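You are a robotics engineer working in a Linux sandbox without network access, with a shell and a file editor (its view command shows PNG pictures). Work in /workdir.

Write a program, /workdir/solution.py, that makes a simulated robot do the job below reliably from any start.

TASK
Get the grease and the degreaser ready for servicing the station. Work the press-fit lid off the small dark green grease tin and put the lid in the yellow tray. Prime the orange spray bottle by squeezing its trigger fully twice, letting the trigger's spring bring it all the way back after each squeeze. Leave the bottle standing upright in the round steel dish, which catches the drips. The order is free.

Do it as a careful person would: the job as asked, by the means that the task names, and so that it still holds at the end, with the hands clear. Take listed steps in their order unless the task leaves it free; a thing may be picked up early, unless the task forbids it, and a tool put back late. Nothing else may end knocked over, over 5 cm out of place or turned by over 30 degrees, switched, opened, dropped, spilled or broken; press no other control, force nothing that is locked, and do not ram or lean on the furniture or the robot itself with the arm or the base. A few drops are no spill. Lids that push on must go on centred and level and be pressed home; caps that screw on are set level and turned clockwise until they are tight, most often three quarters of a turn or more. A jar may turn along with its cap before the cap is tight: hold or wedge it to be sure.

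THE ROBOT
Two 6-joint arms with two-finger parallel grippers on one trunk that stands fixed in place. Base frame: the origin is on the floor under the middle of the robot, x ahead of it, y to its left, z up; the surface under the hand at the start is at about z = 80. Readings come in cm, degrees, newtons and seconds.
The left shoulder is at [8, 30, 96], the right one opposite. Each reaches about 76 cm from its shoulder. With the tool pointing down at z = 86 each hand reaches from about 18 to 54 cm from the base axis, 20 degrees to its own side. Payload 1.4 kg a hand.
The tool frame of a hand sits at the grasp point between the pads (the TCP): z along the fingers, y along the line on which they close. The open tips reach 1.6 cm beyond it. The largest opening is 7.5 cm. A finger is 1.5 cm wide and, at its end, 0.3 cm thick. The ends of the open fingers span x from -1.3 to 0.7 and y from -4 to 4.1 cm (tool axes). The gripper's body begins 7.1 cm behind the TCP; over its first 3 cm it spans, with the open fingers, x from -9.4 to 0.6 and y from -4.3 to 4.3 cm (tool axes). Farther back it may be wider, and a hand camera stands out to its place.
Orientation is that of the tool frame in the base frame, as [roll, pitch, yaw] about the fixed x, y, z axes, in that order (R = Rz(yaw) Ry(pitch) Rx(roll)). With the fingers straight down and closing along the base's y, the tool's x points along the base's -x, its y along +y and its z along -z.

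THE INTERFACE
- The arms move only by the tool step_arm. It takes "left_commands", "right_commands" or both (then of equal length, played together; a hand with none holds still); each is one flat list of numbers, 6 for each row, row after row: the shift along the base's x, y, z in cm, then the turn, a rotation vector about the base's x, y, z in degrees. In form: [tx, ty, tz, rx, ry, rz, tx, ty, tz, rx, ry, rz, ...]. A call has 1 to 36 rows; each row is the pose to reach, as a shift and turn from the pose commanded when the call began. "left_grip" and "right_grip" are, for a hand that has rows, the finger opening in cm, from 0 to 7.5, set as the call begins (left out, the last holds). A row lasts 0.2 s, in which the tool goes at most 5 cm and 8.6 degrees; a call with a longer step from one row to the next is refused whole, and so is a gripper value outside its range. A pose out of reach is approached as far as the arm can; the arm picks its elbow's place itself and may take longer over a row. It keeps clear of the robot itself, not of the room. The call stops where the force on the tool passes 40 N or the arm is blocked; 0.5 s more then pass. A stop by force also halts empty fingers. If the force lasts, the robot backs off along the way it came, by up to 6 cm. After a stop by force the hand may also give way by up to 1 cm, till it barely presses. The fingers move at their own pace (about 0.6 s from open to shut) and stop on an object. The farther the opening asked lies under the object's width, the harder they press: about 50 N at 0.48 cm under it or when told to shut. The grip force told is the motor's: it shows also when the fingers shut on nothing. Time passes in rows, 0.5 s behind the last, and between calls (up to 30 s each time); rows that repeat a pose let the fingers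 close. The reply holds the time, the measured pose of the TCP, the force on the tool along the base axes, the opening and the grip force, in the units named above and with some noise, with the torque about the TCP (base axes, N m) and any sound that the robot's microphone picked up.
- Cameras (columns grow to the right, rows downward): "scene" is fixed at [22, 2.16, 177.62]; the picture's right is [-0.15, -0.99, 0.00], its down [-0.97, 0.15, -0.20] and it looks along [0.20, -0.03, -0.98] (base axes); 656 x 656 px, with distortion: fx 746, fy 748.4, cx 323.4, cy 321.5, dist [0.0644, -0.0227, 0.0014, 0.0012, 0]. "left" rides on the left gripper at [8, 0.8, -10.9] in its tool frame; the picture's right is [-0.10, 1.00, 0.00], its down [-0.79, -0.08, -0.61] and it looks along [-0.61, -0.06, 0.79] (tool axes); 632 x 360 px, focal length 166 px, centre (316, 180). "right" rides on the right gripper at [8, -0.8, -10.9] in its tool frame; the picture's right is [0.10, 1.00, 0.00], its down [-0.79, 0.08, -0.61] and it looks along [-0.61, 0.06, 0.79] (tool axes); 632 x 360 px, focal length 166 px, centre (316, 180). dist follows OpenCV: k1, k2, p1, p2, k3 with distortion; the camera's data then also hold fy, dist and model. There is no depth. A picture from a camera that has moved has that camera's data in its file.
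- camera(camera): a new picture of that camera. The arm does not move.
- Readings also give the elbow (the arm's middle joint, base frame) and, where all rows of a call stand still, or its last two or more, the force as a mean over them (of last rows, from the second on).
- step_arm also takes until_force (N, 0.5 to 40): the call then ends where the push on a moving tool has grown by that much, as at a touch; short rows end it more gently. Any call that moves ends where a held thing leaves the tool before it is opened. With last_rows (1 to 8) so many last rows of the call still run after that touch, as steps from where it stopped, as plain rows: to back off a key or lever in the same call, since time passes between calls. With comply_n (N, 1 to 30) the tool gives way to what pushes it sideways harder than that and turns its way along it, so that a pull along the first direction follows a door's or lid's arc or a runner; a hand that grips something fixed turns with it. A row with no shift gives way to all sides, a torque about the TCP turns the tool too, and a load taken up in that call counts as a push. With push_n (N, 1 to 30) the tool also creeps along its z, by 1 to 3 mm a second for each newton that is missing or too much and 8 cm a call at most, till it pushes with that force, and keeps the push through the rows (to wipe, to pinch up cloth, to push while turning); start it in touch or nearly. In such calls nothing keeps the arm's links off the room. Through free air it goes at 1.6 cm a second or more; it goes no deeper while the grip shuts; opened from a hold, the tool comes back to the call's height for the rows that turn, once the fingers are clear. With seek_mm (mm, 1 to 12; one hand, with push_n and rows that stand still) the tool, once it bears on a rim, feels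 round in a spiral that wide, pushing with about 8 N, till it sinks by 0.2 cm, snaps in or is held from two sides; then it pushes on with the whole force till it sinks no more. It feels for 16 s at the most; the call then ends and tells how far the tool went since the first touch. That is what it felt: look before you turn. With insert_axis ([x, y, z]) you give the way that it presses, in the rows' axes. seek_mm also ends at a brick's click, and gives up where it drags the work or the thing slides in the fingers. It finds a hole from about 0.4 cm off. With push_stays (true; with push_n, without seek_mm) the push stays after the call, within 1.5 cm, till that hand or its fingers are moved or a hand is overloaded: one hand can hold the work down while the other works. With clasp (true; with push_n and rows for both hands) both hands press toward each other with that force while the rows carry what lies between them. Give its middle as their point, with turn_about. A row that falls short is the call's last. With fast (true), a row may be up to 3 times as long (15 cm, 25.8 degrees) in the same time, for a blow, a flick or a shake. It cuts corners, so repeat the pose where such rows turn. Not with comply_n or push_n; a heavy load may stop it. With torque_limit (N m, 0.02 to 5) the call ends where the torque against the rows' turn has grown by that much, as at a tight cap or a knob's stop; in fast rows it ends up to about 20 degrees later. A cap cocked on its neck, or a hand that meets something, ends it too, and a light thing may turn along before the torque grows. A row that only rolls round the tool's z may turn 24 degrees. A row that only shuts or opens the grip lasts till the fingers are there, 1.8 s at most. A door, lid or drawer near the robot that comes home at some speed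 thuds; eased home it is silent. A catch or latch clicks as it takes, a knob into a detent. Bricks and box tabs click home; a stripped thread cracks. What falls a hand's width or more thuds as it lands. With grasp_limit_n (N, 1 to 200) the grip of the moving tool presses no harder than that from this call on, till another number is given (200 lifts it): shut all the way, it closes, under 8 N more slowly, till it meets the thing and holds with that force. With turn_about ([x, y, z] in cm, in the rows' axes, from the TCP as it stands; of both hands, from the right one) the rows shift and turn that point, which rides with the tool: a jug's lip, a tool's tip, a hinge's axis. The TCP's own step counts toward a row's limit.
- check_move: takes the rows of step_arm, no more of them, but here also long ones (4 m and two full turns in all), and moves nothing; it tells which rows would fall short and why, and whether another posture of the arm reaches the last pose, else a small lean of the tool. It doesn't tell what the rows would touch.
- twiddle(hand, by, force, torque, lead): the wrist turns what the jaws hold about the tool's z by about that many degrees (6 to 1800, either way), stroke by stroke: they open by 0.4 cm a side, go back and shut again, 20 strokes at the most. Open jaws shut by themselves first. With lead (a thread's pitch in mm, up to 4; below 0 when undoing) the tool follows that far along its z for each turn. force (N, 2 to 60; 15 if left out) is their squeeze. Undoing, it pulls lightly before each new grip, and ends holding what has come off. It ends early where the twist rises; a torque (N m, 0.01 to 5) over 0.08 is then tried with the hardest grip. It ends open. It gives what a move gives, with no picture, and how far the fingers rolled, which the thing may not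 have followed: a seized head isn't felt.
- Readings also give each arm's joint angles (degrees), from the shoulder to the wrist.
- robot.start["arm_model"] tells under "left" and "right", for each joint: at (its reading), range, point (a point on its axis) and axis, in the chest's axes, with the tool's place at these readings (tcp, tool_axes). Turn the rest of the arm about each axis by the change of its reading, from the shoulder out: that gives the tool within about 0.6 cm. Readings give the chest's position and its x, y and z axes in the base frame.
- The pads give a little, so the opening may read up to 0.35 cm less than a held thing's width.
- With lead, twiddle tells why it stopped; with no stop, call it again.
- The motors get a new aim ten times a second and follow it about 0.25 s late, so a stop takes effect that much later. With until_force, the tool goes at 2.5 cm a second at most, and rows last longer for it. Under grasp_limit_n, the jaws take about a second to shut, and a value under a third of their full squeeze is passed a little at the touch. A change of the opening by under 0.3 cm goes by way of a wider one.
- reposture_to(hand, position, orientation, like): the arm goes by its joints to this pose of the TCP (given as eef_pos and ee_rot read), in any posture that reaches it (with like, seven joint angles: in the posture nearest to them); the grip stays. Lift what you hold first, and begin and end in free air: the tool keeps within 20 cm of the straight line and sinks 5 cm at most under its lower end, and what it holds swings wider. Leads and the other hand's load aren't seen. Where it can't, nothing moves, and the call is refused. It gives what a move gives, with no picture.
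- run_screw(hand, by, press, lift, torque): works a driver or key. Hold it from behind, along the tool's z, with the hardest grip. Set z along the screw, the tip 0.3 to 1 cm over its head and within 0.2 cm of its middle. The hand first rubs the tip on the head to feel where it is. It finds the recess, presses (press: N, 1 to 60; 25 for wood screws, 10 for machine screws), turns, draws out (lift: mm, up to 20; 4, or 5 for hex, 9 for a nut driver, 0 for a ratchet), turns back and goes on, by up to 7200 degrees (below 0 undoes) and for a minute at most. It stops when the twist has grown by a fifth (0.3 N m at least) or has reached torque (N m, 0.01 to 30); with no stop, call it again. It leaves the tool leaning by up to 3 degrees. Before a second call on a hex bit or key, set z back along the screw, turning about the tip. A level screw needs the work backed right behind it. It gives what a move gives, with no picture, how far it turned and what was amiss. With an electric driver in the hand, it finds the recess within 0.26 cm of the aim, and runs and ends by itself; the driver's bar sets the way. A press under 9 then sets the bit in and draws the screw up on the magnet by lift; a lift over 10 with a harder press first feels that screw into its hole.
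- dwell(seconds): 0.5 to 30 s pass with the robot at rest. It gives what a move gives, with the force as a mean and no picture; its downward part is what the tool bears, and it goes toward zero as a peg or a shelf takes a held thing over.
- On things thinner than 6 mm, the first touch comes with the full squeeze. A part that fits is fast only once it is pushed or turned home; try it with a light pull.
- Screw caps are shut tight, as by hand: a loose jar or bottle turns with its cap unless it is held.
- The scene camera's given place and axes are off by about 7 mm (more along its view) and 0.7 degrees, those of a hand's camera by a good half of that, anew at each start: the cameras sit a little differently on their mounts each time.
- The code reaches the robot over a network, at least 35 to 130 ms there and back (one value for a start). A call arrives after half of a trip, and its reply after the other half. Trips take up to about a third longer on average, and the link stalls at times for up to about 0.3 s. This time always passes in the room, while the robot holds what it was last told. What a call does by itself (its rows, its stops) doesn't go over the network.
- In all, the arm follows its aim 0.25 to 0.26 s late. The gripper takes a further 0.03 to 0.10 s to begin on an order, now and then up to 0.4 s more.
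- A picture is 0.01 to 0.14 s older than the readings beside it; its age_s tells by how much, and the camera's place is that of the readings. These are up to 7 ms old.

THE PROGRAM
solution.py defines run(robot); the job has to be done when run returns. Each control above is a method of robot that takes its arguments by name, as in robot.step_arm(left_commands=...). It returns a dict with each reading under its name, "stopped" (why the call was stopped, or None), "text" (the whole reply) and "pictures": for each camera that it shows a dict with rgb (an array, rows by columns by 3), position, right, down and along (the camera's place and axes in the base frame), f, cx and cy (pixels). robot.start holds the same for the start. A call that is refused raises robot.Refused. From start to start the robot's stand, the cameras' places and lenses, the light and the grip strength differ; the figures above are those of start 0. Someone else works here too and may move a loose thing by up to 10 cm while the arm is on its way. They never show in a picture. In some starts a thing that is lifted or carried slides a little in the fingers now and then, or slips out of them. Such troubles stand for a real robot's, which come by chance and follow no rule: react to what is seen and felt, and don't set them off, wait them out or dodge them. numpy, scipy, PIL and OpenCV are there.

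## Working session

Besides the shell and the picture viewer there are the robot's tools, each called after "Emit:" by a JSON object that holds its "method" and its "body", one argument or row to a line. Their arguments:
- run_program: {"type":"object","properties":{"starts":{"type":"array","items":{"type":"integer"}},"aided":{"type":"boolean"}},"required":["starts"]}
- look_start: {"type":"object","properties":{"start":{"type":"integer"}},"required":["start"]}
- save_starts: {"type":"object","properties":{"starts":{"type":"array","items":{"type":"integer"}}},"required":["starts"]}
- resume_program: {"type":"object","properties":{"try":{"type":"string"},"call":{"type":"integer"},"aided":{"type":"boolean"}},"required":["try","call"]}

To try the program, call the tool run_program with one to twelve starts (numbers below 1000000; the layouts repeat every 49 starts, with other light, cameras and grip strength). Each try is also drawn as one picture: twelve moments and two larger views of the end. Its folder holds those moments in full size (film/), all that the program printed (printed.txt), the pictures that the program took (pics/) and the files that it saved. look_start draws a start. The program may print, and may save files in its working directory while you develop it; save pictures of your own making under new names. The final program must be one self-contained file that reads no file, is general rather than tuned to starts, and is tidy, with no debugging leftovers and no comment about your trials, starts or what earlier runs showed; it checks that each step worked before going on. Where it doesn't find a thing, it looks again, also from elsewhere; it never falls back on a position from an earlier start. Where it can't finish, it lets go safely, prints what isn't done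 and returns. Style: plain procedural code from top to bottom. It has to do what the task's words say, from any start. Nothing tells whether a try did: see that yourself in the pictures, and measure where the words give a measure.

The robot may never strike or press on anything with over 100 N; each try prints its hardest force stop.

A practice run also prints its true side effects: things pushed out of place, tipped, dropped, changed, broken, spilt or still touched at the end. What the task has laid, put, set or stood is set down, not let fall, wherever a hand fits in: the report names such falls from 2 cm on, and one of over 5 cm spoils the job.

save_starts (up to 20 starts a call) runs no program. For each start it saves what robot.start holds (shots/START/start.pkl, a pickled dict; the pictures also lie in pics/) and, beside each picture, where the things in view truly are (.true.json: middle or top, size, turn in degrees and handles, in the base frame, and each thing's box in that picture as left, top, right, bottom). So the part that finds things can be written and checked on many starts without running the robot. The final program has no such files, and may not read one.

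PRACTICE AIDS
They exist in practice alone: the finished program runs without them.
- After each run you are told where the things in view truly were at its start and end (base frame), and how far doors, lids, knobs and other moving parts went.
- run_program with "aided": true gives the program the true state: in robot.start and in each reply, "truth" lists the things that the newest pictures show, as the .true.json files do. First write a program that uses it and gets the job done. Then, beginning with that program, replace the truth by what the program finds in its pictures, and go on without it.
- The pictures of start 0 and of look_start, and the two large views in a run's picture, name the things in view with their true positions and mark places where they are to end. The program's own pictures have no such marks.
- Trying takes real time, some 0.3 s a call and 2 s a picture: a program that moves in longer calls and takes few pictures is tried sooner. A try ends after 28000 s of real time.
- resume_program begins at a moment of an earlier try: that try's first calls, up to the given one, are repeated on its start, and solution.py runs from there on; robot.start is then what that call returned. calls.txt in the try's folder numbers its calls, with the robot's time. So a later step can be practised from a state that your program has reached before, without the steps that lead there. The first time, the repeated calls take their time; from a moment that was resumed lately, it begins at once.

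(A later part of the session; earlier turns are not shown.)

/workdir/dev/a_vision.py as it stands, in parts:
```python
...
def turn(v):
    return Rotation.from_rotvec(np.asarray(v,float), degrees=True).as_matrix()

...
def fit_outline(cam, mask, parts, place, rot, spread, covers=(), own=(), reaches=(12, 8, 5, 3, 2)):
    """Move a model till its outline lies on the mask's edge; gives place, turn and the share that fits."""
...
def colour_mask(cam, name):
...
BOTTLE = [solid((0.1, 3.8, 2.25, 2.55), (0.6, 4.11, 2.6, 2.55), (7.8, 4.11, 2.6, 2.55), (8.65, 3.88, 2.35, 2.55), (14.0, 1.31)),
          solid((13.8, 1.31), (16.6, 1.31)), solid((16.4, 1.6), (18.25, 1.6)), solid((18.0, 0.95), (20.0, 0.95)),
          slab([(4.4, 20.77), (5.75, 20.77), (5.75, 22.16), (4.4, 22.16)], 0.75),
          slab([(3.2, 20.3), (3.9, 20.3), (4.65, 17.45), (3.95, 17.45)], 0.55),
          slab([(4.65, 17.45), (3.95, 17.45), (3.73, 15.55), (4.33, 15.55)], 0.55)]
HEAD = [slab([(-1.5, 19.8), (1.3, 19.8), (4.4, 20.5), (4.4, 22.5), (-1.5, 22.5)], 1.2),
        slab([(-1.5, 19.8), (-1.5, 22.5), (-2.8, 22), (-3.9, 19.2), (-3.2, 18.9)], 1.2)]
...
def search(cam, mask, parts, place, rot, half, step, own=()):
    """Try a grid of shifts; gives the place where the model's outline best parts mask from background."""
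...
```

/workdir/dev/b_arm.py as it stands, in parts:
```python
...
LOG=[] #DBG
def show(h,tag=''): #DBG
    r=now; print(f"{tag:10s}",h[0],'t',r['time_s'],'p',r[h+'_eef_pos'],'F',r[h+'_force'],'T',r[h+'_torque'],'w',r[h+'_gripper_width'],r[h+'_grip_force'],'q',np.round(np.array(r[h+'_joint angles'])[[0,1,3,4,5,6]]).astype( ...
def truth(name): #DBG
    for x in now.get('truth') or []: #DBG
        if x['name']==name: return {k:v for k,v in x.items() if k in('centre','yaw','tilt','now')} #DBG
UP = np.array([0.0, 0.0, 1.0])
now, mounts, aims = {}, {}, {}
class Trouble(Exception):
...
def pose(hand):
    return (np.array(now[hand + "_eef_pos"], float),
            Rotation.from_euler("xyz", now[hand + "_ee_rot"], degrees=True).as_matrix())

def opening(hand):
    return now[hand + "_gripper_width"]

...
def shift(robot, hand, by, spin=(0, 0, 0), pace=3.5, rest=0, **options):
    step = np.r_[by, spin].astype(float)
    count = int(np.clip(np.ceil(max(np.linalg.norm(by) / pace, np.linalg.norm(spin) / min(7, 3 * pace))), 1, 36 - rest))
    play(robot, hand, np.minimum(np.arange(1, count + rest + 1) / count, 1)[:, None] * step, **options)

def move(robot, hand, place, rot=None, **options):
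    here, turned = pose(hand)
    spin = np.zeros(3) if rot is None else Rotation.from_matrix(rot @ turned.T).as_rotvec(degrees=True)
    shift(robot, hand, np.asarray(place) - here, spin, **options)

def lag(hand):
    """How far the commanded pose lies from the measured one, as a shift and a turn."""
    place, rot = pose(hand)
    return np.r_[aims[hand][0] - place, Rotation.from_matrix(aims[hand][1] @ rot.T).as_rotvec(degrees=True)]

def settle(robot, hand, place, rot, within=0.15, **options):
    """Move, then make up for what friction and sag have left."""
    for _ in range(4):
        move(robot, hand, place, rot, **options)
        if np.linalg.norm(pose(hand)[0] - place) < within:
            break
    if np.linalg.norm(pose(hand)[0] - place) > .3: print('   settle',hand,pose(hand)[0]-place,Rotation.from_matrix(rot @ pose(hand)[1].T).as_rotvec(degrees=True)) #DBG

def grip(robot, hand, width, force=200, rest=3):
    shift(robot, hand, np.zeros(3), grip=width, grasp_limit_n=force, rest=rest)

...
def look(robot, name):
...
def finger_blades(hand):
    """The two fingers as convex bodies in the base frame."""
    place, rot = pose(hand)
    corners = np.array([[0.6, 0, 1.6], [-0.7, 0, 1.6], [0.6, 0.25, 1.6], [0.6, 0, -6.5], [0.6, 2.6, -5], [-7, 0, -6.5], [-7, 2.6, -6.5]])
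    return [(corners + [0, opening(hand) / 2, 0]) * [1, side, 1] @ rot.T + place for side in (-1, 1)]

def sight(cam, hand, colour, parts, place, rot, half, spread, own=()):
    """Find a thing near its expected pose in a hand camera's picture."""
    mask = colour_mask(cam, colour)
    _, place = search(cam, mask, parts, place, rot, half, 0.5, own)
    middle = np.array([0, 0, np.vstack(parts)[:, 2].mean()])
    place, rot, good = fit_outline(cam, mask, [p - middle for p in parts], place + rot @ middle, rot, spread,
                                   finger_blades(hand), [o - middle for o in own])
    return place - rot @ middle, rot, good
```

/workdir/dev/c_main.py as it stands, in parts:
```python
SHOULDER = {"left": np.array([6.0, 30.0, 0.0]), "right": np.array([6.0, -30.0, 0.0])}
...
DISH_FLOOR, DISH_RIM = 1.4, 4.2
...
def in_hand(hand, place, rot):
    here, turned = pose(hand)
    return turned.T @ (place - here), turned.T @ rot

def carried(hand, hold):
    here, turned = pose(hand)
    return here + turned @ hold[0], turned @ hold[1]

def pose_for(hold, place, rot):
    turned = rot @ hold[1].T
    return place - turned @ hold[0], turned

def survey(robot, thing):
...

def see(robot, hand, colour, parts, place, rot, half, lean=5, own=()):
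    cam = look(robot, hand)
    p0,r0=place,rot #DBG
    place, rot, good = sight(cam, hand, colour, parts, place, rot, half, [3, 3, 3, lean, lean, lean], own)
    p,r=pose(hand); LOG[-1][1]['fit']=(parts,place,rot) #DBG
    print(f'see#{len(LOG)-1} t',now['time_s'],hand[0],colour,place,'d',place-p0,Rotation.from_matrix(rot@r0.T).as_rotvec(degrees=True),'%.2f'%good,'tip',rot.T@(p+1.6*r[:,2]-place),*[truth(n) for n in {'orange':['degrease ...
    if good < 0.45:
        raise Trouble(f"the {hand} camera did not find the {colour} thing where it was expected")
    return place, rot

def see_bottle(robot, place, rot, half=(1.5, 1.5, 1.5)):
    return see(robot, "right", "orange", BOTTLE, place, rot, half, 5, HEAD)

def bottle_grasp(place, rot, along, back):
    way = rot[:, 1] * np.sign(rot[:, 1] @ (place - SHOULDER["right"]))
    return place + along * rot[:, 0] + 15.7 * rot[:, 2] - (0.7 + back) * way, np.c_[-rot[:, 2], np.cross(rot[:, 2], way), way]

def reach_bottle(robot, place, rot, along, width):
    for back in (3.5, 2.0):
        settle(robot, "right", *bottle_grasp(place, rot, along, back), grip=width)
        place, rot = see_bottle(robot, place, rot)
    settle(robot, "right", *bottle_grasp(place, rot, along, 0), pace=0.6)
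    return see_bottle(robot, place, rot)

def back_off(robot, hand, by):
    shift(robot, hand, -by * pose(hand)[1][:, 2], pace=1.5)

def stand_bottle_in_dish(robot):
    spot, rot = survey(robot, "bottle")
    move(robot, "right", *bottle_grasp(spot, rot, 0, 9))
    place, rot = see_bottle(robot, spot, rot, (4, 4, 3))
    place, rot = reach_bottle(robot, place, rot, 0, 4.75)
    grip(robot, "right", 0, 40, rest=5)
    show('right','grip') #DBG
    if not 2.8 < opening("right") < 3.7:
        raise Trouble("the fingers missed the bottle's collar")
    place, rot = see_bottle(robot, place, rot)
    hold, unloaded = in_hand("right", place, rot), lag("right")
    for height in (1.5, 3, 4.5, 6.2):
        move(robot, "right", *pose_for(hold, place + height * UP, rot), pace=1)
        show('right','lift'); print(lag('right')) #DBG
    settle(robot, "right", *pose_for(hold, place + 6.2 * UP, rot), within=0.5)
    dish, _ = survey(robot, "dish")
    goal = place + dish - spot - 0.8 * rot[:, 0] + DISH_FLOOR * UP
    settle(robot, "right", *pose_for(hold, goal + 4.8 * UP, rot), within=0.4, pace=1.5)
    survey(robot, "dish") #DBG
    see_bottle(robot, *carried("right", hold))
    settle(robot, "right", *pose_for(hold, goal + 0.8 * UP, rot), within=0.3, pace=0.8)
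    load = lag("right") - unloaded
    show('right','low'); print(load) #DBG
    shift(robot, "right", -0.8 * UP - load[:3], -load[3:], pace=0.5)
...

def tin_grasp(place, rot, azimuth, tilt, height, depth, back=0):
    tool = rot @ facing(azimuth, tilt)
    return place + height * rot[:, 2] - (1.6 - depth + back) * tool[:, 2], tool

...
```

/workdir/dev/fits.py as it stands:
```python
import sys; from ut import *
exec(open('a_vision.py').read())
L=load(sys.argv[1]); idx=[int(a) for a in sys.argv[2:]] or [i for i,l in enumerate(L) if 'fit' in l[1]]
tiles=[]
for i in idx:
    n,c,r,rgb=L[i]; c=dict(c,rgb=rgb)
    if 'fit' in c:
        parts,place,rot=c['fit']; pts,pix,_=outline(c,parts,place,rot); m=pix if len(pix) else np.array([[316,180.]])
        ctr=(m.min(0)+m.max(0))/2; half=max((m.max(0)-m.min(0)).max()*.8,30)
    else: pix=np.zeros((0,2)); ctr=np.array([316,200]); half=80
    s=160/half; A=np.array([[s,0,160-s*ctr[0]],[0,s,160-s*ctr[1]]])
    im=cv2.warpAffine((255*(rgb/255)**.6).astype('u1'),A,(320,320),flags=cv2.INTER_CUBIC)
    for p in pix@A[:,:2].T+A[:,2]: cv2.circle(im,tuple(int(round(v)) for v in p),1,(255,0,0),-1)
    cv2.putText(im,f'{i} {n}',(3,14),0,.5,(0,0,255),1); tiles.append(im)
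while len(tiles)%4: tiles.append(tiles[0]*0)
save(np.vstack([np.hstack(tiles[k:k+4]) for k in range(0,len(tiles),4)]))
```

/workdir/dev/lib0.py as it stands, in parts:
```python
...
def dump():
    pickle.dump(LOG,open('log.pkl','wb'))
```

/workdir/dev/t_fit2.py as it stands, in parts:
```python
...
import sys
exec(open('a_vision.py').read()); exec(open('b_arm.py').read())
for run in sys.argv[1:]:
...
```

```bash
cd /workdir/dev; python3 - <<'E'
s=open('b_arm.py').read()
a=s.index('def sight(')
s=s[:a]+'''def sight(cam, hand, colour, parts, place, rot, half, lean, own=(), yaws=(0,)):
    """Find a thing near its expected pose in a hand camera's picture."""
    mask = colour_mask(cam, colour)
    _, place = search(cam, mask, parts, place, rot, half, 0.5, own)
    middle = np.array([0, 0, np.vstack(parts)[:, 2].mean()])
    parts, own = [part - middle for part in parts], [part - middle for part in own]
    fits = []
    for yaw in yaws:
        fit = place + rot @ middle, rot @ turn([0, 0, yaw])
        for _ in range(1 if len(yaws) == 1 else 3):
            fit = fit_outline(cam, mask, parts, *fit[:2], [3, 3, 3, lean, lean, lean], finger_blades(hand), own)
        fits.append(fit)
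    place, rot, good = max(fits, key=lambda fit: fit[2])
    return place - rot @ middle, rot, good
'''
open('b_arm.py','w').write(s)
s=open('c_main.py').read()
s=s.replace("half, lean=5, own=()):","half, lean=5, own=(), yaws=(0,)):").replace("half, [3, 3, 3, lean, lean, lean], own)","half, lean, own, yaws)")
a=s.index('def see_bottle('); b=s.index('def tin_grasp(')
s=s[:a]+'''def see_bottle(robot, place, rot, half=(1.5, 1.5, 1.5)):
    return see(robot, "right", "orange", BOTTLE, place, rot, half, 5, HEAD, (0, -12, 12))

def bottle_grasp(place, rot, along, back):
    way = rot[:, 1] * np.sign(rot[:, 1] @ (place - SHOULDER["right"]))
    return place + along * rot[:, 0] + 15.5 * rot[:, 2] - (0.45 + back) * way, np.c_[-rot[:, 2], np.cross(rot[:, 2], way), way]

def align(robot, place, rot, along, back, within=0.3, **options):
    for _ in range(5):
        settle(robot, "right", *bottle_grasp(place, rot, along, back), **options)
        place, rot = see_bottle(robot, place, rot)
        here, turned = pose("right")
        if np.linalg.norm((bottle_grasp(place, rot, along, back)[0] - here) @ turned * [0.5, 1, 0.5]) < within:
            break
    return place, rot

def reach_bottle(robot, place, rot, along, width):
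    place, rot = align(robot, place, rot, along, 4, 0.8, grip=width)
    place, rot = align(robot, place, rot, along, 2.4)
    return align(robot, place, rot, along, 0, pace=0.6)

def back_off(robot, hand, by):
    shift(robot, hand, -by * pose(hand)[1][:, 2], pace=1.5)

def carry_bottle(robot, hold, place, rot, within, pace):
    for _ in range(3):
        settle(robot, "right", *pose_for(hold, place, rot), within=within, pace=pace)
        seen = see_bottle(robot, *carried("right", hold))
        slid = np.linalg.norm(seen[0] - carried("right", hold)[0])
        hold = in_hand("right", *seen)
        if slid < 0.6:
            break
    return hold

def stand_bottle_in_dish(robot):
    spot, rot = survey(robot, "bottle")
    move(robot, "right", *bottle_grasp(spot, rot, 0, 9))
    place, rot = see_bottle(robot, spot, rot, (4, 4, 3))
    place, rot = reach_bottle(robot, place, rot, 0, 4.7)
    grip(robot, "right", 0, 40, rest=5)
    show('right','grip') #DBG
    if not 2.8 < opening("right") < 3.7:
        raise Trouble("the fingers missed the bottle's collar")
    place, rot = see_bottle(robot, place, rot)
    hold, unloaded = in_hand("right", place, rot), lag("right")
    for height in (1.5, 3):
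        move(robot, "right", *pose_for(hold, place + height * UP, rot), pace=1)
    hold = carry_bottle(robot, hold, place + 6.5 * UP, rot, 0.5, 1)
    dish, _ = survey(robot, "dish")
    goal = place + dish - spot - 1.2 * rot[:, 0] + DISH_FLOOR * UP
    hold = carry_bottle(robot, hold, goal + 5 * UP, rot, 0.5, 1.5)
    survey(robot, "dish") #DBG
    hold = carry_bottle(robot, hold, goal + 1.0 * UP, rot, 0.3, 0.8)
    load = lag("right") - unloaded
    show('right','low'); print(load) #DBG
    shift(robot, "right", (goal - carried("right", hold)[0]) * UP - load[:3], -load[3:], pace=0.5)
    show('right','down') #DBG
    place, rot = see_bottle(robot, *carried("right", hold))
    for width in (3.6, 4.1, 4.7):
        grip(robot, "right", width, rest=0)
    show('right','open') #DBG
    place, rot = align(robot, *see_bottle(robot, place, rot), 0, 0, pace=0.6)
    back_off(robot, "right", 4)
    show('right','back') #DBG
    return see_bottle(robot, place, rot)

def prime_bottle(robot, place, rot):
    place, rot = reach_bottle(robot, place, rot, 1.5, 7.5)
    for k in range(2):
        grip(robot, "right", 6.7, rest=0)
        shift(robot, "right", -0.4 * rot[:, 0], pace=0.08, rest=3, grip=0, grasp_limit_n=30)
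        show('right','squeeze') #DBG
        see_bottle(robot, place, rot) #DBG
        for width in (5.7, 6.2, 6.8, 7.5):
            shift(robot, "right", 0.25 * rot[:, 0], grip=width, grasp_limit_n=200)
            show('right','open') #DBG
        place, rot = align(robot, *see_bottle(robot, place, rot), 1.5, 0, pace=0.6)
    back_off(robot, "right", 9)
    see_bottle(robot, place, rot)

'''+s[b:]
open('c_main.py','w').write(s)
E
cat a_vision.py b_arm.py c_main.py > ../solution.py
```

```text
(no output)
```

Emit:
{"method": "run_program", "body": {
  "starts": [0],
  "aided": true
}}

```text
start 0: the program ran to its end; ended at 143 s after 129 calls; force stops 0; side effects: grease tin was pushed out of place; grease tin/lid is still touched; picture: runs/008_start0/film.png
truly, at the start (base frame, cm): grease tin middle [48.2, 9.0, 82.5], turned -90.0 degrees; degreaser bottle trigger middle [45.2, -1.1, 98.0], turned to -0.0 degrees (shut 0.0, open 20.0); degreaser bottle middle [45.2, -4.2, 91.2], turned -90.0 degrees; parts dish top [48.0, -21.0, 81.4], turned -90.0 degrees; reject tray middle [46.0, 23.0, 80.6], turned -90.0 degrees; steel parts dish middle [48.0, -21.0, 82.1], turned -90.0 degrees; grease tin lid middle [48.2, 9.0, 84.8], turned -90.0 degrees; spare end cap middle [66.5, 28.7, 80.7], turned -90.0 degrees; wide-bore cylinder body middle [66.6, 35.5, 81.5], turned 82.0 degrees; spare end cap middle [66.5, 23.7, 80.7], turned -90.0 degrees; wide-bore cylinder body middle [66.4, 40.4, 81.5], turned -136.0 degrees; upper coils middle [71.5, 29.9, 81.7], slid to 0.0 (shut 0.0, open 0.8); upper coils middle [71.5, 27.5, 81.7], slid to 0.0 (shut 0.0, open 0.8); coil spring middle [71.5, 29.9, 80.9], turned 153.0 degrees; coil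 spring middle [71.5, 27.5, 80.9], turned -12.0 degrees; upper coils middle [71.2, 22.5, 81.7], slid to 0.0 (shut 0.0, open 0.8)
truly, at the end (base frame, cm): grease tin middle [48.3, 10.2, 87.0], turned -110.0 degrees; degreaser bottle trigger middle [45.5, -20.9, 99.4], turned to -0.0 degrees (shut 0.0, open 20.0); degreaser bottle middle [47.9, -22.8, 92.6], turned -38.0 degrees; parts dish top [48.0, -21.0, 81.4], turned -90.0 degrees; grease tin lid middle [48.5, 10.7, 89.3], turned -110.0 degrees; reject tray middle [46.0, 23.0, 80.6], turned -90.0 degrees; spare end cap middle [66.5, 23.7, 80.7], turned -90.0 degrees; spare end cap middle [66.5, 28.7, 80.7], turned -90.0 degrees; upper coils middle [71.2, 22.5, 81.7], slid to 0.0 (shut 0.0, open 0.8); coil spring middle [71.2, 22.5, 80.9], turned 76.0 degrees; upper coils middle [71.7, 25.0, 81.7], slid to 0.0 (shut 0.0, open 0.8); coil spring middle [71.7, 25.0, 80.9], turned -173.0 degrees; tray of spare parts middle [71.5, 26.2, 80.6], turned -90.0 degrees; upper coils middle [71.5, 27.5, 81.7], slid to 0.0 (shut 0.0, open 0.8); steel parts dish middle [48.0, -21.0, 82.1], turned -90.0 degrees; coil spring middle [71.5, 27.5, 80.9], turned -12.0 degrees
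truly, parts that move: degreaser bottle trigger turns from 0 (shut) to 20 (open) degrees: -0 at the start, -0 to 20 on the way, -0 at the end; upper coils slides from 0 (shut) to 8 (open) mm: 0 at the start, 0 to 0 on the way, 0 at the end; spring feeder slide slides from 0 (shut) to 66 (open) mm: 0 at the start, 0 to 0 on the way, 0 at the end
7 -24.35  80.73] d [ 0.03  0.07 -0.05] [ 0.33 -0.76 10.91] 0.87 tip [ 1.11 -1.63 15.66] {'centre': [47.9, -22.7, 92.7], 'yaw': -44.0, 'tilt': 1} {'centre': [45.8, -20.5, 99.5], 'now': -0.0}
see#28 t 111.7 r orange [ 49.6  -24.26  80.74] d [0.33 0.09 0.01] [ 0.72 -0.55  5.89] 0.80 tip [ 1.44 -1.38 15.44] {'centre': [48.0, -22.7, 92.7], 'yaw': -38.0, 'tilt': 1} {'centre': [45.6, -20.7, 99.4], 'now': -0.0}
see#29 t 114.5 r orange [ 49.6  -23.56  80.8 ] d [0.   0.7  0.06] [ 2.41 -1.25 -0.04] 0.88 tip [ 1.48  7.29 15.76] {'centre': [47.9, -22.8, 92.6], 'yaw': -38.0, 'tilt': 0} {'centre': [45.5, -20.9, 99.4], 'now': -0.0}
survey tin 1.00 [47.8   7.44 80.  ] 0 {'centre': [48.2, 9.0, 82.5], 'yaw': -90.0, 'tilt': 0}
see#31 t 120.0 l green [48.27 10.24 78.36] d [ 0.47  2.8  -1.64] [ 1.64  1.69 -0.45] 0.93 tip [-4.82 -2.82 11.92] {'centre': [48.2, 9.0, 82.5], 'yaw': -90.0, 'tilt': 0} {'centre': [48.2, 9.0, 84.8], 'yaw': -90.0, 'tilt': 0}
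see#32 t 124.4 l green [48.49  9.79 78.52] d [ 0.23 -0.45  0.16] [0.03 0.95 0.34] 0.99 tip [-2.47  0.27  6.6 ] {'centre': [48.2, 9.0, 82.5], 'yaw': -90.0, 'tilt': 0} {'centre': [48.2, 9.0, 84.8], 'yaw': -90.0, 'tilt': 0}
see#33 t 128.2 l green [48.61  9.35 78.66] d [ 0.11 -0.44  0.14] [1.12 1.09 0.11] 0.79 tip [-0.41  0.36  3.61] {'centre': [48.2, 9.0, 82.5], 'yaw': -90.0, 'tilt': 0} {'centre': [48.2, 9.0, 84.8], 'yaw': -90.0, 'tilt': 0}
grip       l t 130.9 p [47.89, 10.07, 83.64] F [1.5, -0.4, 0.4] T [0.02, 0.07, -0.04] w 4.61 35.9 q [25, 31, 102, 15, 88, -3]  
see#34 t 130.9 l green [48.78  9.6  78.59] d [ 0.18  0.26 -0.07] [-0.12  1.04  0.14] 0.68 tip [-0.51 -0.01  3.66] {'centre': [48.4, 9.3, 82.5], 'yaw': -90.0, 'tilt': 0} {'centre': [48.4, 9.3, 84.8], 'yaw': -90.0, 'tilt': 0}
see#35 t 134.8 l green [48.05  9.79 83.24] d [-0.68  0.09 -1.76] [ 0.49 -0.31 -0.08] 0.79 tip [-0.01  0.02  5.48] {'centre': [48.2, 10.1, 87.0], 'yaw': -110.0, 'tilt': 14} {'centre': [48.4, 10.7, 89.2], 'yaw': -110.0, 'tilt': 14}
see#36 t 139.0 r green [48.96 10.15 83.78] d [0.91 0.36 0.54] [-6.57 -5.96  2.48] 0.79 tip [ 0.04 -7.92  1.71] {'centre': [48.2, 10.2, 87.0], 'yaw': -110.0, 'tilt': 14} {'centre': [48.4, 10.7, 89.2], 'yaw': -110.0, 'tilt': 14}
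see#37 t 142.6 r green [49.01 10.14 84.98] d [ 0.05 -0.01  1.2 ] [-0.04 -0.06  0.08] 0.39 tip [-0.21 -2.23  0.68] {'centre': [48.3, 10.2, 87.0], 'yaw': -110.0, 'tilt': 14} {'centre': [48.5, 10.7, 89.3], 'yaw': -110.0, 'tilt': 14}
Not done: the right camera did not find the green thing where it was expected
```

```bash
cd /workdir; cut -c1-300 runs/008_start0/printed.txt | head -64; cd dev; python3 fits.py 008 31 32 33 34 35 36 37
```

```text
calib left [ 0.12  0.79 -0.35] 0.9878048780487805
calib right [0.19 0.11 0.04] 0.9390243902439024
survey dish 0.81 [ 47.75 -23.25  80.  ] 0.0 {'centre': [48.0, -21.0, 82.1], 'yaw': -90.0, 'tilt': 0}
survey bottle 0.97 [44.87 -6.56 80.  ] 92.0 {'centre': [45.2, -4.2, 91.2], 'yaw': -90.0, 'tilt': 0}
see#2 t 8.8 r orange [45.72 -6.24 78.96] d [ 0.85  0.32 -1.04] [-5.18  1.23  0.47] 0.99 tip [-1.82  9.36 15.8 ] {'centre': [45.2, -4.2, 91.2], 'yaw': -90.0, 'tilt': 0} {'centre': [45.2, -1.1, 98.0], 'now': -0.0}
see#3 t 13.2 r orange [45.73 -6.42 79.24] d [ 0.01 -0.19  0.28] [0.23 1.77 6.73] 0.97 tip [ 0.59  3.01 15.  ] {'centre': [45.2, -4.2, 91.2], 'yaw': -90.0, 'tilt': 0} {'centre': [45.2, -1.1, 98.0], 'now': -0.0}
see#4 t 15.9 r orange [45.97 -6.4  79.12] d [ 0.24  0.03 -0.11] [ 0.15 -1.03 -1.13] 0.96 tip [-0.06  2.89 15.64] {'centre': [45.2, -4.2, 91.2], 'yaw': -90.0, 'tilt': 0} {'centre': [45.2, -1.1, 98.0], 'now': -0.0}
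see#5 t 20.1 r orange [45.86 -6.36 79.18] d [-0.11  0.03  0.06] [-0.08 -0.54 -3.88] 0.90 tip [-0.05  0.99 15.51] {'centre': [45.2, -4.2, 91.2], 'yaw': -90.0, 'tilt': 0} {'centre': [45.2, -1.1, 98.0], 'now': -0.0}
see#6 t 23.3 r orange [45.66 -6.56 79.29] d [-0.2  -0.2   0.11] [-0.33  2.27  2.32] 0.79 tip [ 0.04 -0.8  15.33] {'centre': [45.2, -4.1, 91.2], 'yaw': -90.0, 'tilt': 0} {'centre': [45.2, -1.1, 98.0], 'now': -0.0}
grip       r t 27.0 p [45.72, -5.13, 94.53] F [-2.5, -2.8, 2.5] T [0.09, 0.0, 0.12] w 3.27 38.4 q [46, 22, 137, -67, 132, -4]  
see#7 t 27.0 r orange [45.7  -6.46 79.23] d [ 0.04  0.11 -0.06] [ 0.25 -1.21 -2.15] 0.88 tip [ 0.01 -1.01 15.37] {'centre': [45.2, -4.2, 91.2], 'yaw': -90.0, 'tilt': 0} {'centre': [45.2, -1.1, 98.0], 'now': -0.0}
   settle right [ 0.08  0.04 -0.36] [ 1.04 -0.74  0.12]
see#8 t 33.1 r orange [45.97 -6.67 85.38] d [ 0.39  0.02 -0.02] [ 0.02 -1.46 -0.24] 0.94 tip [ 0.   -1.   15.35] {'centre': [45.3, -4.3, 97.1], 'yaw': -90.0, 'tilt': 1} {'centre': [45.3, -1.0, 103.8], 'now': -0.0}
survey dish 0.83 [ 47.75 -23.25  80.  ] 0.0 {'centre': [48.0, -21.0, 82.1], 'yaw': -90.0, 'tilt': 0}
   settle right [-0.04  0.33  0.21] [-4.76 -1.97  0.93]
see#10 t 37.6 r orange [ 48.   -22.74  85.87] d [-0.09 -0.01 -0.02] [-0.1   0.26 -1.38] 0.91 tip [ 0.04 -1.01 15.38] {'centre': [48.1, -21.4, 97.9], 'yaw': -91.0, 'tilt': 4} {'centre': [48.4, -18.8, 104.9], 'now': -0.0}
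survey dish 0.48 [ 47.75 -22.75  80.  ] 0.0 {'centre': [48.0, -21.0, 82.1], 'yaw': -90.0, 'tilt': 0}
see#12 t 41.4 r orange [ 48.52 -24.59  81.56] d [ 0.01 -0.12  0.  ] [-0.39  0.48  1.43] 0.93 tip [ 0.02 -0.92 15.4 ] {'centre': [48.2, -22.2, 93.4], 'yaw': -89.0, 'tilt': 2} {'centre': [48.2, -19.0, 100.1], 'now': -0.0}
low        r t 41.4 p [48.61, -23.09, 96.9] F [-1.7, -0.8, -1.4] T [-0.02, 0.1, -0.02] w 3.27 38.7 q [12, 4, 151, -62, 96, -5]  
[  0.8    0.22   5.24   2.46 -10.53   0.02]
down       r t 45.6 p [48.69, -23.1, 95.98] F [-2.0, -0.5, 1.9] T [0.07, 0.16, 0.01] w 3.27 38.5 q [12, 6, 152, -64, 96, -4]  
see#13 t 45.6 r orange [ 48.16 -24.55  80.66] d [-0.29 -0.    0.02] [0.02 1.06 0.31] 0.89 tip [ 0.01 -0.93 15.42] {'centre': [48.1, -22.2, 92.7], 'yaw': -90.0, 'tilt': 2} {'centre': [48.3, -19.0, 99.4], 'now': -0.0}
open       r t 49.7 p [48.71, -23.1, 95.66] F [0.0, -0.2, -1.1] T [0.01, -0.04, -0.04] w 4.76 0.1 q [12, 6, 152, -64, 96, -5]  
see#14 t 49.7 r orange [ 48.12 -24.5   80.59] d [-0.04  0.06 -0.07] [ 1.01 -0.86 -2.74] 0.86 tip [ 0.33 -1.19 15.15] {'centre': [48.0, -22.4, 92.7], 'yaw': -87.0, 'tilt': 1} {'centre': [48.0, -19.4, 99.5], 'now': -0.0}
see#15 t 54.0 r orange [ 48.13 -24.51  80.56] d [ 0.01 -0.02 -0.03] [ 0.16  0.44 10.03] 0.79 tip [-0.39 -1.17 15.29] {'centre': [48.1, -22.4, 92.7], 'yaw': -86.0, 'tilt': 1} {'centre': [48.0, -19.3, 99.5], 'now': -0.0}
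back       r t 56.6 p [45.42, -23.56, 97.82] F [3.5, -0.3, -1.0] T [0.0, 0.02, 0.05] w 4.76 0.2 q [14, -4, 158, -62, 101, -3]  
see#16 t 56.6 r orange [ 48.14 -24.47  80.43] d [ 0.01  0.05 -0.13] [ 0.2  -1.57 -4.14] 0.97 tip [-0.03  1.84 17.3 ] {'centre': [47.8, -22.4, 92.6], 'yaw': -86.0, 'tilt': 0} {'centre': [47.6, -19.3, 99.4], 'now': -0.0}
   settle right [-0.1  -0.05 -0.31] [ 0.19 -0.51 -0.16]
see#17 t 60.9 r orange [ 48.3  -24.4   80.49] d [0.15 0.07 0.06] [ 0.01 -0.17 -0.91] 0.96 tip [ 1.42  3.1  15.1 ] {'centre': [47.8, -22.4, 92.6], 'yaw': -86.0, 'tilt': 0} {'centre': [47.6, -19.3, 99.4], 'now': -0.0}
see#18 t 64.6 r orange [ 48.19 -24.33  80.54] d [-0.11  0.07  0.04] [-0.08  0.57  1.94] 0.86 tip [ 1.51  1.19 15.33] {'centre': [47.8, -22.4, 92.6], 'yaw': -86.0, 'tilt': 0} {'centre': [47.6, -19.3, 99.4], 'now': -0.0}
see#19 t 69.7 r orange [ 48.28 -24.55  80.61] d [ 0.09 -0.21  0.07] [-0.01  0.07  0.59] 0.78 tip [ 1.73 -1.15 15.15] {'centre': [47.9, -22.4, 92.6], 'yaw': -84.0, 'tilt': 0} {'centre': [47.5, -19.4, 99.4], 'now': -0.0}
note       r t 74.5 p [48.31, -22.39, 95.69] F [0.3, 0.3, -1.0] T [-0.14, -0.23, 0.0] w 4.99 29.3 q [11, 6, 152, -64, 91, -5]  ['heard: click']
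squeeze    r t 74.5 p [48.31, -22.39, 95.69] F [0.3, 0.3, -1.0] T [-0.14, -0.23, 0.0] w 4.99 29.3 q [11, 6, 152, -64, 91, -5]  ['heard: click']
see#20 t 74.5 r orange [ 48.15 -23.52  80.62] d [-0.13  1.02  0.02] [ 2.57 -0.24 -5.23] 0.92 tip [ 0.83 -1.14 15.06] {'centre': [47.9, -22.0, 92.8], 'yaw': -87.0, 'tilt': 3} {'centre': [47.9, -20.0, 99.7], 'now': 20.0}
open       r t 76.9 p [48.22, -22.17, 95.64] F [0.3, 0.3, 0.0] T [-0.11, -0.09, 0.01] w 5.79 5.9 q [11, 6, 152, -64, 91, -5]  
open       r t 78.1 p [48.15, -21.63, 95.68] F [0.3, 0.9, -0.3] T [-0.09, 0.01, 0.04] w 6.2 0.6 q [12, 6, 152, -64, 91, -5]  
open       r t 79.4 p [48.11, -21.45, 95.59] F [0.1, 0.2, -2.0] T [-0.04, -0.12, 0.06] w 6.82 0.3 q [12, 6, 152, -64, 91, -4]  
open       r t 80.7 p [48.1, -21.43, 95.59] F [-1.3, -0.7, 0.0] T [-0.01, -0.05, 0.07] w 7.5 0.1 q [13, 6, 152, -64, 92, -4]  
see#21 t 80.7 r orange [ 47.86 -23.92  80.65] d [-0.42  0.63  0.04] [-0.43  1.88  6.7 ] 0.78 tip [ 1.05 -1.18 15.11] {'centre': [47.6, -21.8, 92.6], 'yaw': -81.0, 'tilt': 0} {'centre': [47.2, -18.8, 99.4], 'now': -0.0}
see#22 t 85.6 r orange [ 48.36 -24.07  80.73] d [ 0.5  -0.15  0.08] [ 0.52 -0.55  4.32] 0.89 tip [ 1.69 -1.13 15.38] {'centre': [47.8, -22.0, 92.7], 'yaw': -73.0, 'tilt': 1} {'centre': [47.0, -19.0, 99.4], 'now': -0.0}
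see#23 t 87.8 r orange [ 48.68 -24.35  80.69] d [ 0.33 -0.28 -0.04] [ 0.21 -0.44  6.19] 0.88 tip [ 1.66 -1.3  15.47] {'centre': [47.8, -22.2, 92.6], 'yaw': -66.0, 'tilt': 0} {'centre': [46.7, -19.3, 99.4], 'now': -0.0}
see#24 t 90.2 r orange [ 48.84 -24.54  80.69] d [ 0.16 -0.19 -0.  ] [-0.11  1.08  7.97] 0.85 tip [ 1.66 -1.24 15.56] {'centre': [47.9, -22.4, 92.7], 'yaw': -61.0, 'tilt': 0} {'centre': [46.5, -19.7, 99.4], 'now': -0.0}
see#25 t 95.1 r orange [ 49.24 -24.42  80.78] d [0.4  0.13 0.09] [0.85 0.26 2.  ] 0.88 tip [ 1.71 -0.93 15.5 ] {'centre': [48.3, -22.4, 92.7], 'yaw': -56.0, 'tilt': 2} {'centre': [46.8, -19.8, 99.5], 'now': -0.0}
note       r t 100.1 p [48.51, -22.54, 96.15] F [-3.3, 1.8, -1.3] T [-0.04, -0.13, -0.03] w 5.2 28.8 q [-4, 8, 146, -57, 50, -9]  ['heard: click']
squeeze    r t 100.1 p [48.51, -22.54, 96.15] F [-3.3, 1.8, -1.3] T [-0.04, -0.13, -0.03] w 5.2 28.8 q [-4, 8, 146, -57, 50, -9]  ['heard: click']
see#26 t 100.1 r orange [ 49.05 -24.12  80.67] d [-0.19  0.3  -0.1 ] [ 0.82 -0.11  8.01] 0.86 tip [ 0.71 -1.22 15.5 ] {'centre': [48.0, -22.2, 92.7], 'yaw': -53.0, 'tilt': 1} {'centre': [46.8, -20.4, 99.5], 'now': 20.0}
open       r t 102.5 p [48.63, -22.5, 96.32] F [-0.5, -1.4, 0.5] T [-0.01, -0.03, 0.03] w 5.78 9.0 q [-3, 8, 146, -58, 51, -8]  
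open       r t 103.7 p [48.57, -22.37, 96.31] F [1.1, -0.3, -0.1] T [0.04, 0.04, 0.04] w 6.29 5.3 q [-3, 8, 146, -58, 51, -8]  
open       r t 105.0 p [48.52, -22.15, 96.28] F [1.9, -0.9, -2.0] T [0.04, 0.09, 0.03] w 6.75 0.1 q [-3, 8, 146, -58, 51, -8]  
open       r t 106.3 p [48.37, -22.03, 96.3] F [2.9, -0.5, -2.1] T [0.06, 0.07, 0.04] w 7.43 0.1 q [-3, 8, 146, -58, 52, -8]  
see#27 t 106.3 r orange [ 49.27 -24.35  80.73] d [ 0.03  0.07 -0.05] [ 0.33 -0.76 10.91] 0.87 tip [ 1.11 -1.63 15.66] {'centre': [47.9, -22.7, 92.7], 'yaw': -44.0, 'tilt': 1} {'centre': [45.8, -20.5, 99.5], 'now': -0.0}
see#28 t 111.7 r orange [ 49.6  -24.26  80.74] d [0.33 0.09 0.01] [ 0.72 -0.55  5.89] 0.80 tip [ 1.44 -1.38 15.44] {'centre': [48.0, -22.7, 92.7], 'yaw': -38.0, 'tilt': 1} {'centre': [45.6, -20.7, 99.4], 'now': -0.0}
see#29 t 114.5 r orange [ 49.6  -23.56  80.8 ] d [0.   0.7  0.06] [ 2.41 -1.25 -0.04] 0.88 tip [ 1.48  7.29 15.76] {'centre': [47.9, -22.8, 92.6], 'yaw': -38.0, 'tilt': 0} {'centre': [45.5, -20.9, 99.4], 'now': -0.0}
survey tin 1.00 [47.8   7.44 80.  ] 0 {'centre': [48.2, 9.0, 82.5], 'yaw': -90.0, 'tilt': 0}
see#31 t 120.0 l green [48.27 10.24 78.36] d [ 0.47  2.8  -1.64] [ 1.64  1.69 -0.45] 0.93 tip [-4.82 -2.82 11.92] {'centre': [48.2, 9.0, 82.5], 'yaw': -90.0, 'tilt': 0} {'centre': [48.2, 9.0, 84.8], 'yaw': -90.0, 'tilt': 0}
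see#32 t 124.4 l green [48.49  9.79 78.52] d [ 0.23 -0.45  0.16] [0.03 0.95 0.34] 0.99 tip [-2.47  0.27  6.6 ] {'centre': [48.2, 9.0, 82.5], 'yaw': -90.0, 'tilt': 0} {'centre': [48.2, 9.0, 84.8], 'yaw': -90.0, 'tilt': 0}
see#33 t 128.2 l green [48.61  9.35 78.66] d [ 0.11 -0.44  0.14] [1.12 1.09 0.11] 0.79 tip [-0.41  0.36  3.61] {'centre': [48.2, 9.0, 82.5], 'yaw': -90.0, 'tilt': 0} {'centre': [48.2, 9.0, 84.8], 'yaw': -90.0, 'tilt': 0}
grip       l t 130.9 p [47.89, 10.07, 83.64] F [1.5, -0.4, 0.4] T [0.02, 0.07, -0.04] w 4.61 35.9 q [25, 31, 102, 15, 88, -3]  
see#34 t 130.9 l green [48.78  9.6  78.59] d [ 0.18  0.26 -0.07] [-0.12  1.04  0.14] 0.68 tip [-0.51 -0.01  3.66] {'centre': [48.4, 9.3, 82.5], 'yaw': -90.0, 'tilt': 0} {'centre': [48.4, 9.3, 84.8], 'yaw': -90.0, 'tilt': 0}
see#35 t 134.8 l green [48.05  9.79 83.24] d [-0.68  0.09 -1.76] [ 0.49 -0.31 -0.08] 0.79 tip [-0.01  0.02  5.48] {'centre': [48.2, 10.1, 87.0], 'yaw': -110.0, 'tilt': 14} {'centre': [48.4, 10.7, 89.2], 'yaw': -110.0, 'tilt': 14}
see#36 t 139.0 r green [48.96 10.15 83.78] d [0.91 0.36 0.54] [-6.57 -5.96  2.48] 0.79 tip [ 0.04 -7.92  1.71] {'centre': [48.2, 10.2, 87.0], 'yaw': -110.0, 'tilt': 14} {'centre': [48.4, 10.7, 89.2], 'yaw': -110.0, 'tilt': 14}
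see#37 t 142.6 r green [49.01 10.14 84.98] d [ 0.05 -0.01  1.2 ] [-0.04 -0.06  0.08] 0.39 tip [-0.21 -2.23  0.68] {'centre': [48.3, 10.2, 87.0], 'yaw': -110.0, 'tilt': 14} {'centre': [48.5, 10.7, 89.3], 'yaw': -110.0, 'tilt': 14}
Not done: the right camera did not find the green thing where it was expected
```

View /workdir/z.png

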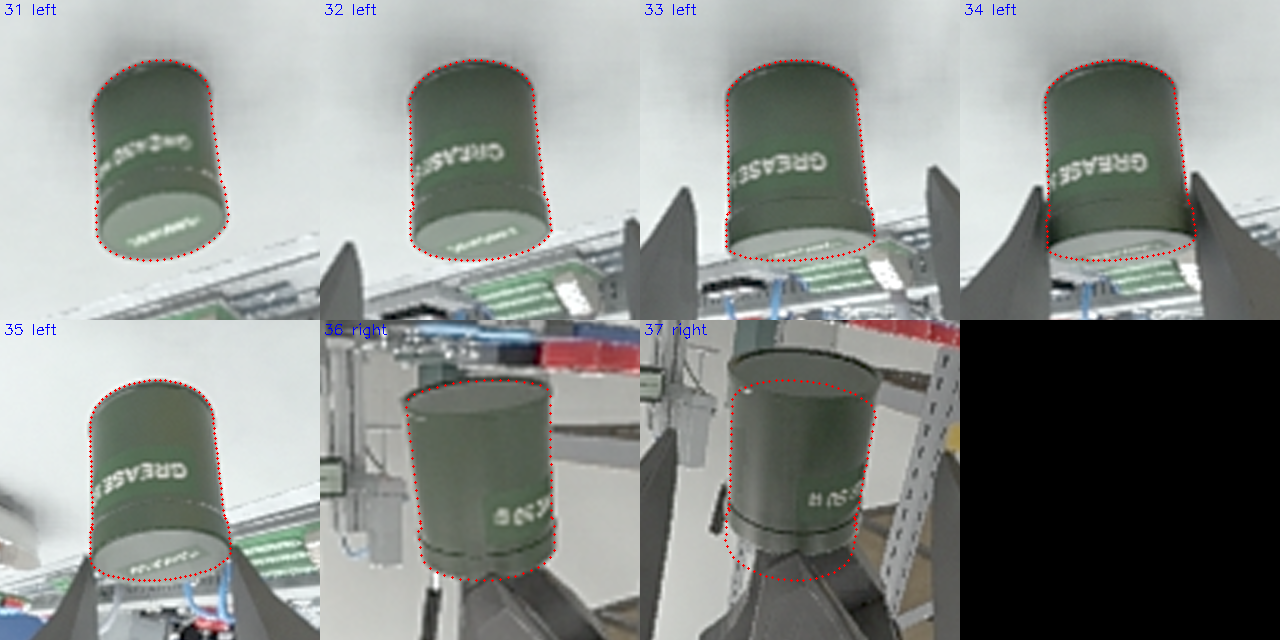

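```bash
cd /workdir/dev; grep -n " 56.6 s\| 134.8 s\| 114.5 s" ../runs/008_start0/calls.txt; cat > mk.py <<'E'
# usage: mk.py run logindex body.py  -> solution.py for resume_program, with that run's camera mounts and the fit of that picture
import sys; from ut import *
L=load(sys.argv[1]); ms={}
for n,c,r,_ in L:
    if n!='scene' and n not in ms:
        p,R=pose(r,n); ms[n]=dict({k:c[k] for k in('f','cx','cy')},position=(R.T@(c['position']-p)).tolist(),**{a:(R.T@c[a]).tolist() for a in('right','down','along')})
_,place,rot=L[int(sys.argv[2])][1]['fit']
src=''.join(open(f).read() for f in('a_vision.py','b_arm.py','c_main.py'))
src+=f'''
def run(robot):
    now.update(robot.start)
    for h in ('left','right'): aims[h]=pose(h)
    for h,m in {ms}.items(): mounts[h]={{k:np.array(v) if type(v) is list else v for k,v in m.items()}}
    try: body(robot,np.array({place.tolist()}),np.array({rot.tolist()}))
    except Trouble as why: print('TROUBLE',why)
    finally: pickle.dump(LOG,open('log.pkl','wb'))
'''+open(sys.argv[3]).read()
open('../solution.py','w').write(src)
E
cat > e5.py <<'E'
def body(robot,place,rot):
    def tp(along,h,deep):
        p,r=bottle_grasp(place,rot,along,0); return p+(h-15.5)*rot[:,2]+(deep-1.15)*r[:,2],r
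    for h in (14.4,15.0,15.6,16.2):
        settle(robot,'right',*tp(1.5,h,-3.5),grip=7.5); place,rot=see_bottle(robot,place,rot)
        settle(robot,'right',*tp(1.5,h,-1.2)); place,rot=see_bottle(robot,place,rot)
        t0=truth('degreaser bottle'),truth('degreaser bottle trigger')
        print('== height',h)
        for d in np.arange(-.8,3.3,.4):
            move(robot,'right',*tp(1.5,h,d),pace=.3); look(robot,'right'); p,r=pose('right')
            t=truth('degreaser bottle'),truth('degreaser bottle trigger')
            print('%.1f'%d,rot.T@(p+1.6*r[:,2]-place),Rotation.from_matrix(r@tp(0,0,0)[1].T).as_rotvec(degrees=True),lag('right'),t)
            if abs(t[0]['yaw']-t0[0]['yaw'])>=2 or t[0]['tilt']>=1: break
        print('out')
        for d in np.arange(d-.8,-3,-.8):
            move(robot,'right',*tp(1.5,h,d),pace=.4); p,r=pose('right')
            print('%.1f'%d,rot.T@(p+1.6*r[:,2]-place),Rotation.from_matrix(r@tp(0,0,0)[1].T).as_rotvec(degrees=True),lag('right'))
E
python3 mk.py 008 16 e5.py
```

```text
49:49 56.6 s step_arm
100:100 114.5 s step_arm
101:101 114.5 s camera
120:120 134.8 s step_arm
121:121 134.8 s camera
```

Emit:
{"method": "resume_program", "body": {
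  "try": "008_start0",
  "call": 49,
  "aided": true
}}

```text
start 0: the program ran to its end; ended at 136 s after 108 calls; force stops 0; side effects: none; picture: runs/009_start0/film.png
truly, at the start (base frame, cm): grease tin middle [48.2, 9.0, 82.5], turned -90.0 degrees; degreaser bottle trigger middle [45.2, -1.1, 98.0], turned to -0.0 degrees (shut 0.0, open 20.0); degreaser bottle middle [45.2, -4.2, 91.2], turned -90.0 degrees; parts dish top [48.0, -21.0, 81.4], turned -90.0 degrees; reject tray middle [46.0, 23.0, 80.6], turned -90.0 degrees; steel parts dish middle [48.0, -21.0, 82.1], turned -90.0 degrees; grease tin lid middle [48.2, 9.0, 84.8], turned -90.0 degrees; spare end cap middle [66.5, 28.7, 80.7], turned -90.0 degrees; wide-bore cylinder body middle [66.6, 35.5, 81.5], turned 82.0 degrees; spare end cap middle [66.5, 23.7, 80.7], turned -90.0 degrees; wide-bore cylinder body middle [66.4, 40.4, 81.5], turned -136.0 degrees; upper coils middle [71.5, 29.9, 81.7], slid to 0.0 (shut 0.0, open 0.8); upper coils middle [71.5, 27.5, 81.7], slid to 0.0 (shut 0.0, open 0.8); coil spring middle [71.5, 29.9, 80.9], turned 153.0 degrees; coil spring middle [71.5, 27.5, 80.9], turned -12.0 degrees; upper coils middle [71.2, 22.5, 81.7], slid to 0.0 (shut 0.0, open 0.8)
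truly, at the end (base frame, cm): grease tin middle [48.2, 9.0, 82.5], turned -90.0 degrees; degreaser bottle trigger middle [47.2, -19.4, 99.4], turned to -0.0 degrees (shut 0.0, open 20.0); degreaser bottle middle [47.8, -22.4, 92.6], turned -80.0 degrees; steel parts dish middle [48.0, -21.0, 82.1], turned -90.0 degrees; reject tray middle [46.0, 23.0, 80.6], turned -90.0 degrees; grease tin lid middle [48.2, 9.0, 84.8], turned -90.0 degrees; wide-bore cylinder body middle [66.6, 35.5, 81.5], turned 82.0 degrees; red disc part middle [81.0, -20.5, 83.9], turned -90.0 degrees; wide-bore cylinder body middle [66.4, 40.4, 81.5], turned -136.0 degrees; spare end cap middle [66.5, 28.7, 80.7], turned -90.0 degrees; wide-bore cylinder body middle [66.5, 45.7, 81.5], turned 46.0 degrees; spare end cap middle [66.5, 23.7, 80.7], turned -90.0 degrees; wide-bore cylinder body middle [66.5, 50.3, 81.5], turned -99.0 degrees; spring feeder slide middle [82.0, -37.4, 82.6], slid to 0.0 (shut 0.0, open 6.6); narrow-bore cylinder body middle [71.6, 35.3, 81.5], turned -42.0 degrees; upper coils middle [71.5, 29.9, 81.7], slid to 0.0 (shut 0.0, open 0.8)
truly, parts that move: degreaser bottle trigger turns from 0 (shut) to 20 (open) degrees: -0 at the start, -0 to -0 on the way, -0 at the end; upper coils slides from 0 (shut) to 8 (open) mm: 0 at the start, 0 to 0 on the way, 0 at the end; spring feeder slide slides from 0 (shut) to 66 (open) mm: 0 at the start, 0 to 0 on the way, 0 at the end
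ntre': [47.9, -22.4, 92.7], 'yaw': -80.0, 'tilt': 1}, {'centre': [47.5, -19.4, 99.4], 'now': -0.0})
out
0.4 [ 1.42 -0.78 15.44] [0.06 0.26 0.03] [ 0.06 -0.05  0.32 -0.04 -0.45  0.17]
-0.4 [ 1.48  0.23 16.2 ] [ 0.08 -0.85  0.08] [-0.13 -0.11 -0.24 -0.12  0.4   0.09]
-1.2 [ 1.61  1.26 15.43] [-0.12  0.15  0.04] [-0.03 -0.19 -0.08  0.01  0.25  0.05]
-2.0 [ 1.41  1.89 16.01] [-0.01 -0.52 -0.13] [-0.18 -0.17 -0.48  0.01  0.77  0.18]
-2.8 [ 1.53  2.93 15.28] [-0.13  0.34 -0.16] [-0.03 -0.15 -0.17  0.14  0.43  0.34]
see#29 t 119.6 r orange [ 48.33 -24.35  80.44] d [ 0.12  0.05 -0.08] [ 0.26 -0.6  -0.17] 0.96 tip [ 1.47  3.56 16.34] {'centre': [47.8, -22.4, 92.6], 'yaw': -80.0, 'tilt': 0} {'centre': [47.2, -19.4, 99.4], 'now': -0.0}
see#30 t 122.3 r orange [ 48.43 -24.3   80.54] d [0.11 0.05 0.1 ] [ 0.17 -1.08 -2.96] 0.93 tip [ 1.52  1.14 16.17] {'centre': [47.8, -22.4, 92.6], 'yaw': -80.0, 'tilt': 0} {'centre': [47.2, -19.4, 99.4], 'now': -0.0}
== height 16.2
-0.8 [ 1.5   0.74 16.14] [0.07 0.23 0.32] [ 0.34 -0.01  0.16  0.18 -0.33 -0.21] ({'centre': [47.8, -22.4, 92.6], 'yaw': -80.0, 'tilt': 0}, {'centre': [47.2, -19.4, 99.4], 'now': -0.0})
-0.4 [ 1.45  0.32 16.6 ] [ 0.09 -0.74 -0.34] [ 0.24 -0.01 -0.23  0.09  0.41  0.14] ({'centre': [47.8, -22.4, 92.6], 'yaw': -80.0, 'tilt': 0}, {'centre': [47.2, -19.4, 99.4], 'now': -0.0})
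0.0 [ 1.51  0.11 16.  ] [-0.04  0.2  -0.28] [ 0.36  0.01 -0.03  0.12  0.2   0.41] ({'centre': [47.8, -22.4, 92.6], 'yaw': -80.0, 'tilt': 0}, {'centre': [47.2, -19.4, 99.4], 'now': -0.0})
0.4 [ 1.56 -0.39 16.33] [ 0.05 -0.29  0.14] [ 0.37 -0.05 -0.15  0.07  0.49  0.27] ({'centre': [47.8, -22.4, 92.6], 'yaw': -80.0, 'tilt': 0}, {'centre': [47.3, -19.4, 99.4], 'now': -0.0})
0.8 [ 1.47 -0.75 16.14] [-0.08  0.05 -0.07] [ 0.42 -0.01 -0.09  0.16  0.45  0.34] ({'centre': [47.8, -22.4, 92.6], 'yaw': -80.0, 'tilt': 0}, {'centre': [47.3, -19.4, 99.4], 'now': -0.0})
1.2 [ 1.5  -1.22 16.17] [-0.08  0.05 -0.07] [ 0.4  -0.01 -0.07  0.24  0.4   0.41] ({'centre': [48.1, -22.4, 92.7], 'yaw': -80.0, 'tilt': 2}, {'centre': [47.7, -19.3, 99.5], 'now': -0.0})
out
0.4 [ 1.54 -0.86 16.14] [-0.06  0.11  0.03] [-0.05 -0.14  0.    0.3   0.29  0.38]
-0.4 [ 1.5   0.36 16.59] [ 0.02 -0.43  0.05] [-0.09 -0.17 -0.37  0.27  0.72  0.34]
-1.2 [ 1.52  1.24 15.75] [0.11 0.61 0.01] [-0.04 -0.16  0.06  0.17  0.11  0.33]
-2.0 [ 1.45  1.98 16.65] [ 0.31 -0.55 -0.05] [-0.08 -0.14 -0.37 -0.14  0.66  0.39]
-2.8 [ 1.54  2.79 16.04] [0.03 0.4  0.02] [-0.08 -0.16 -0.22 -0.16  0.27  0.37]
```

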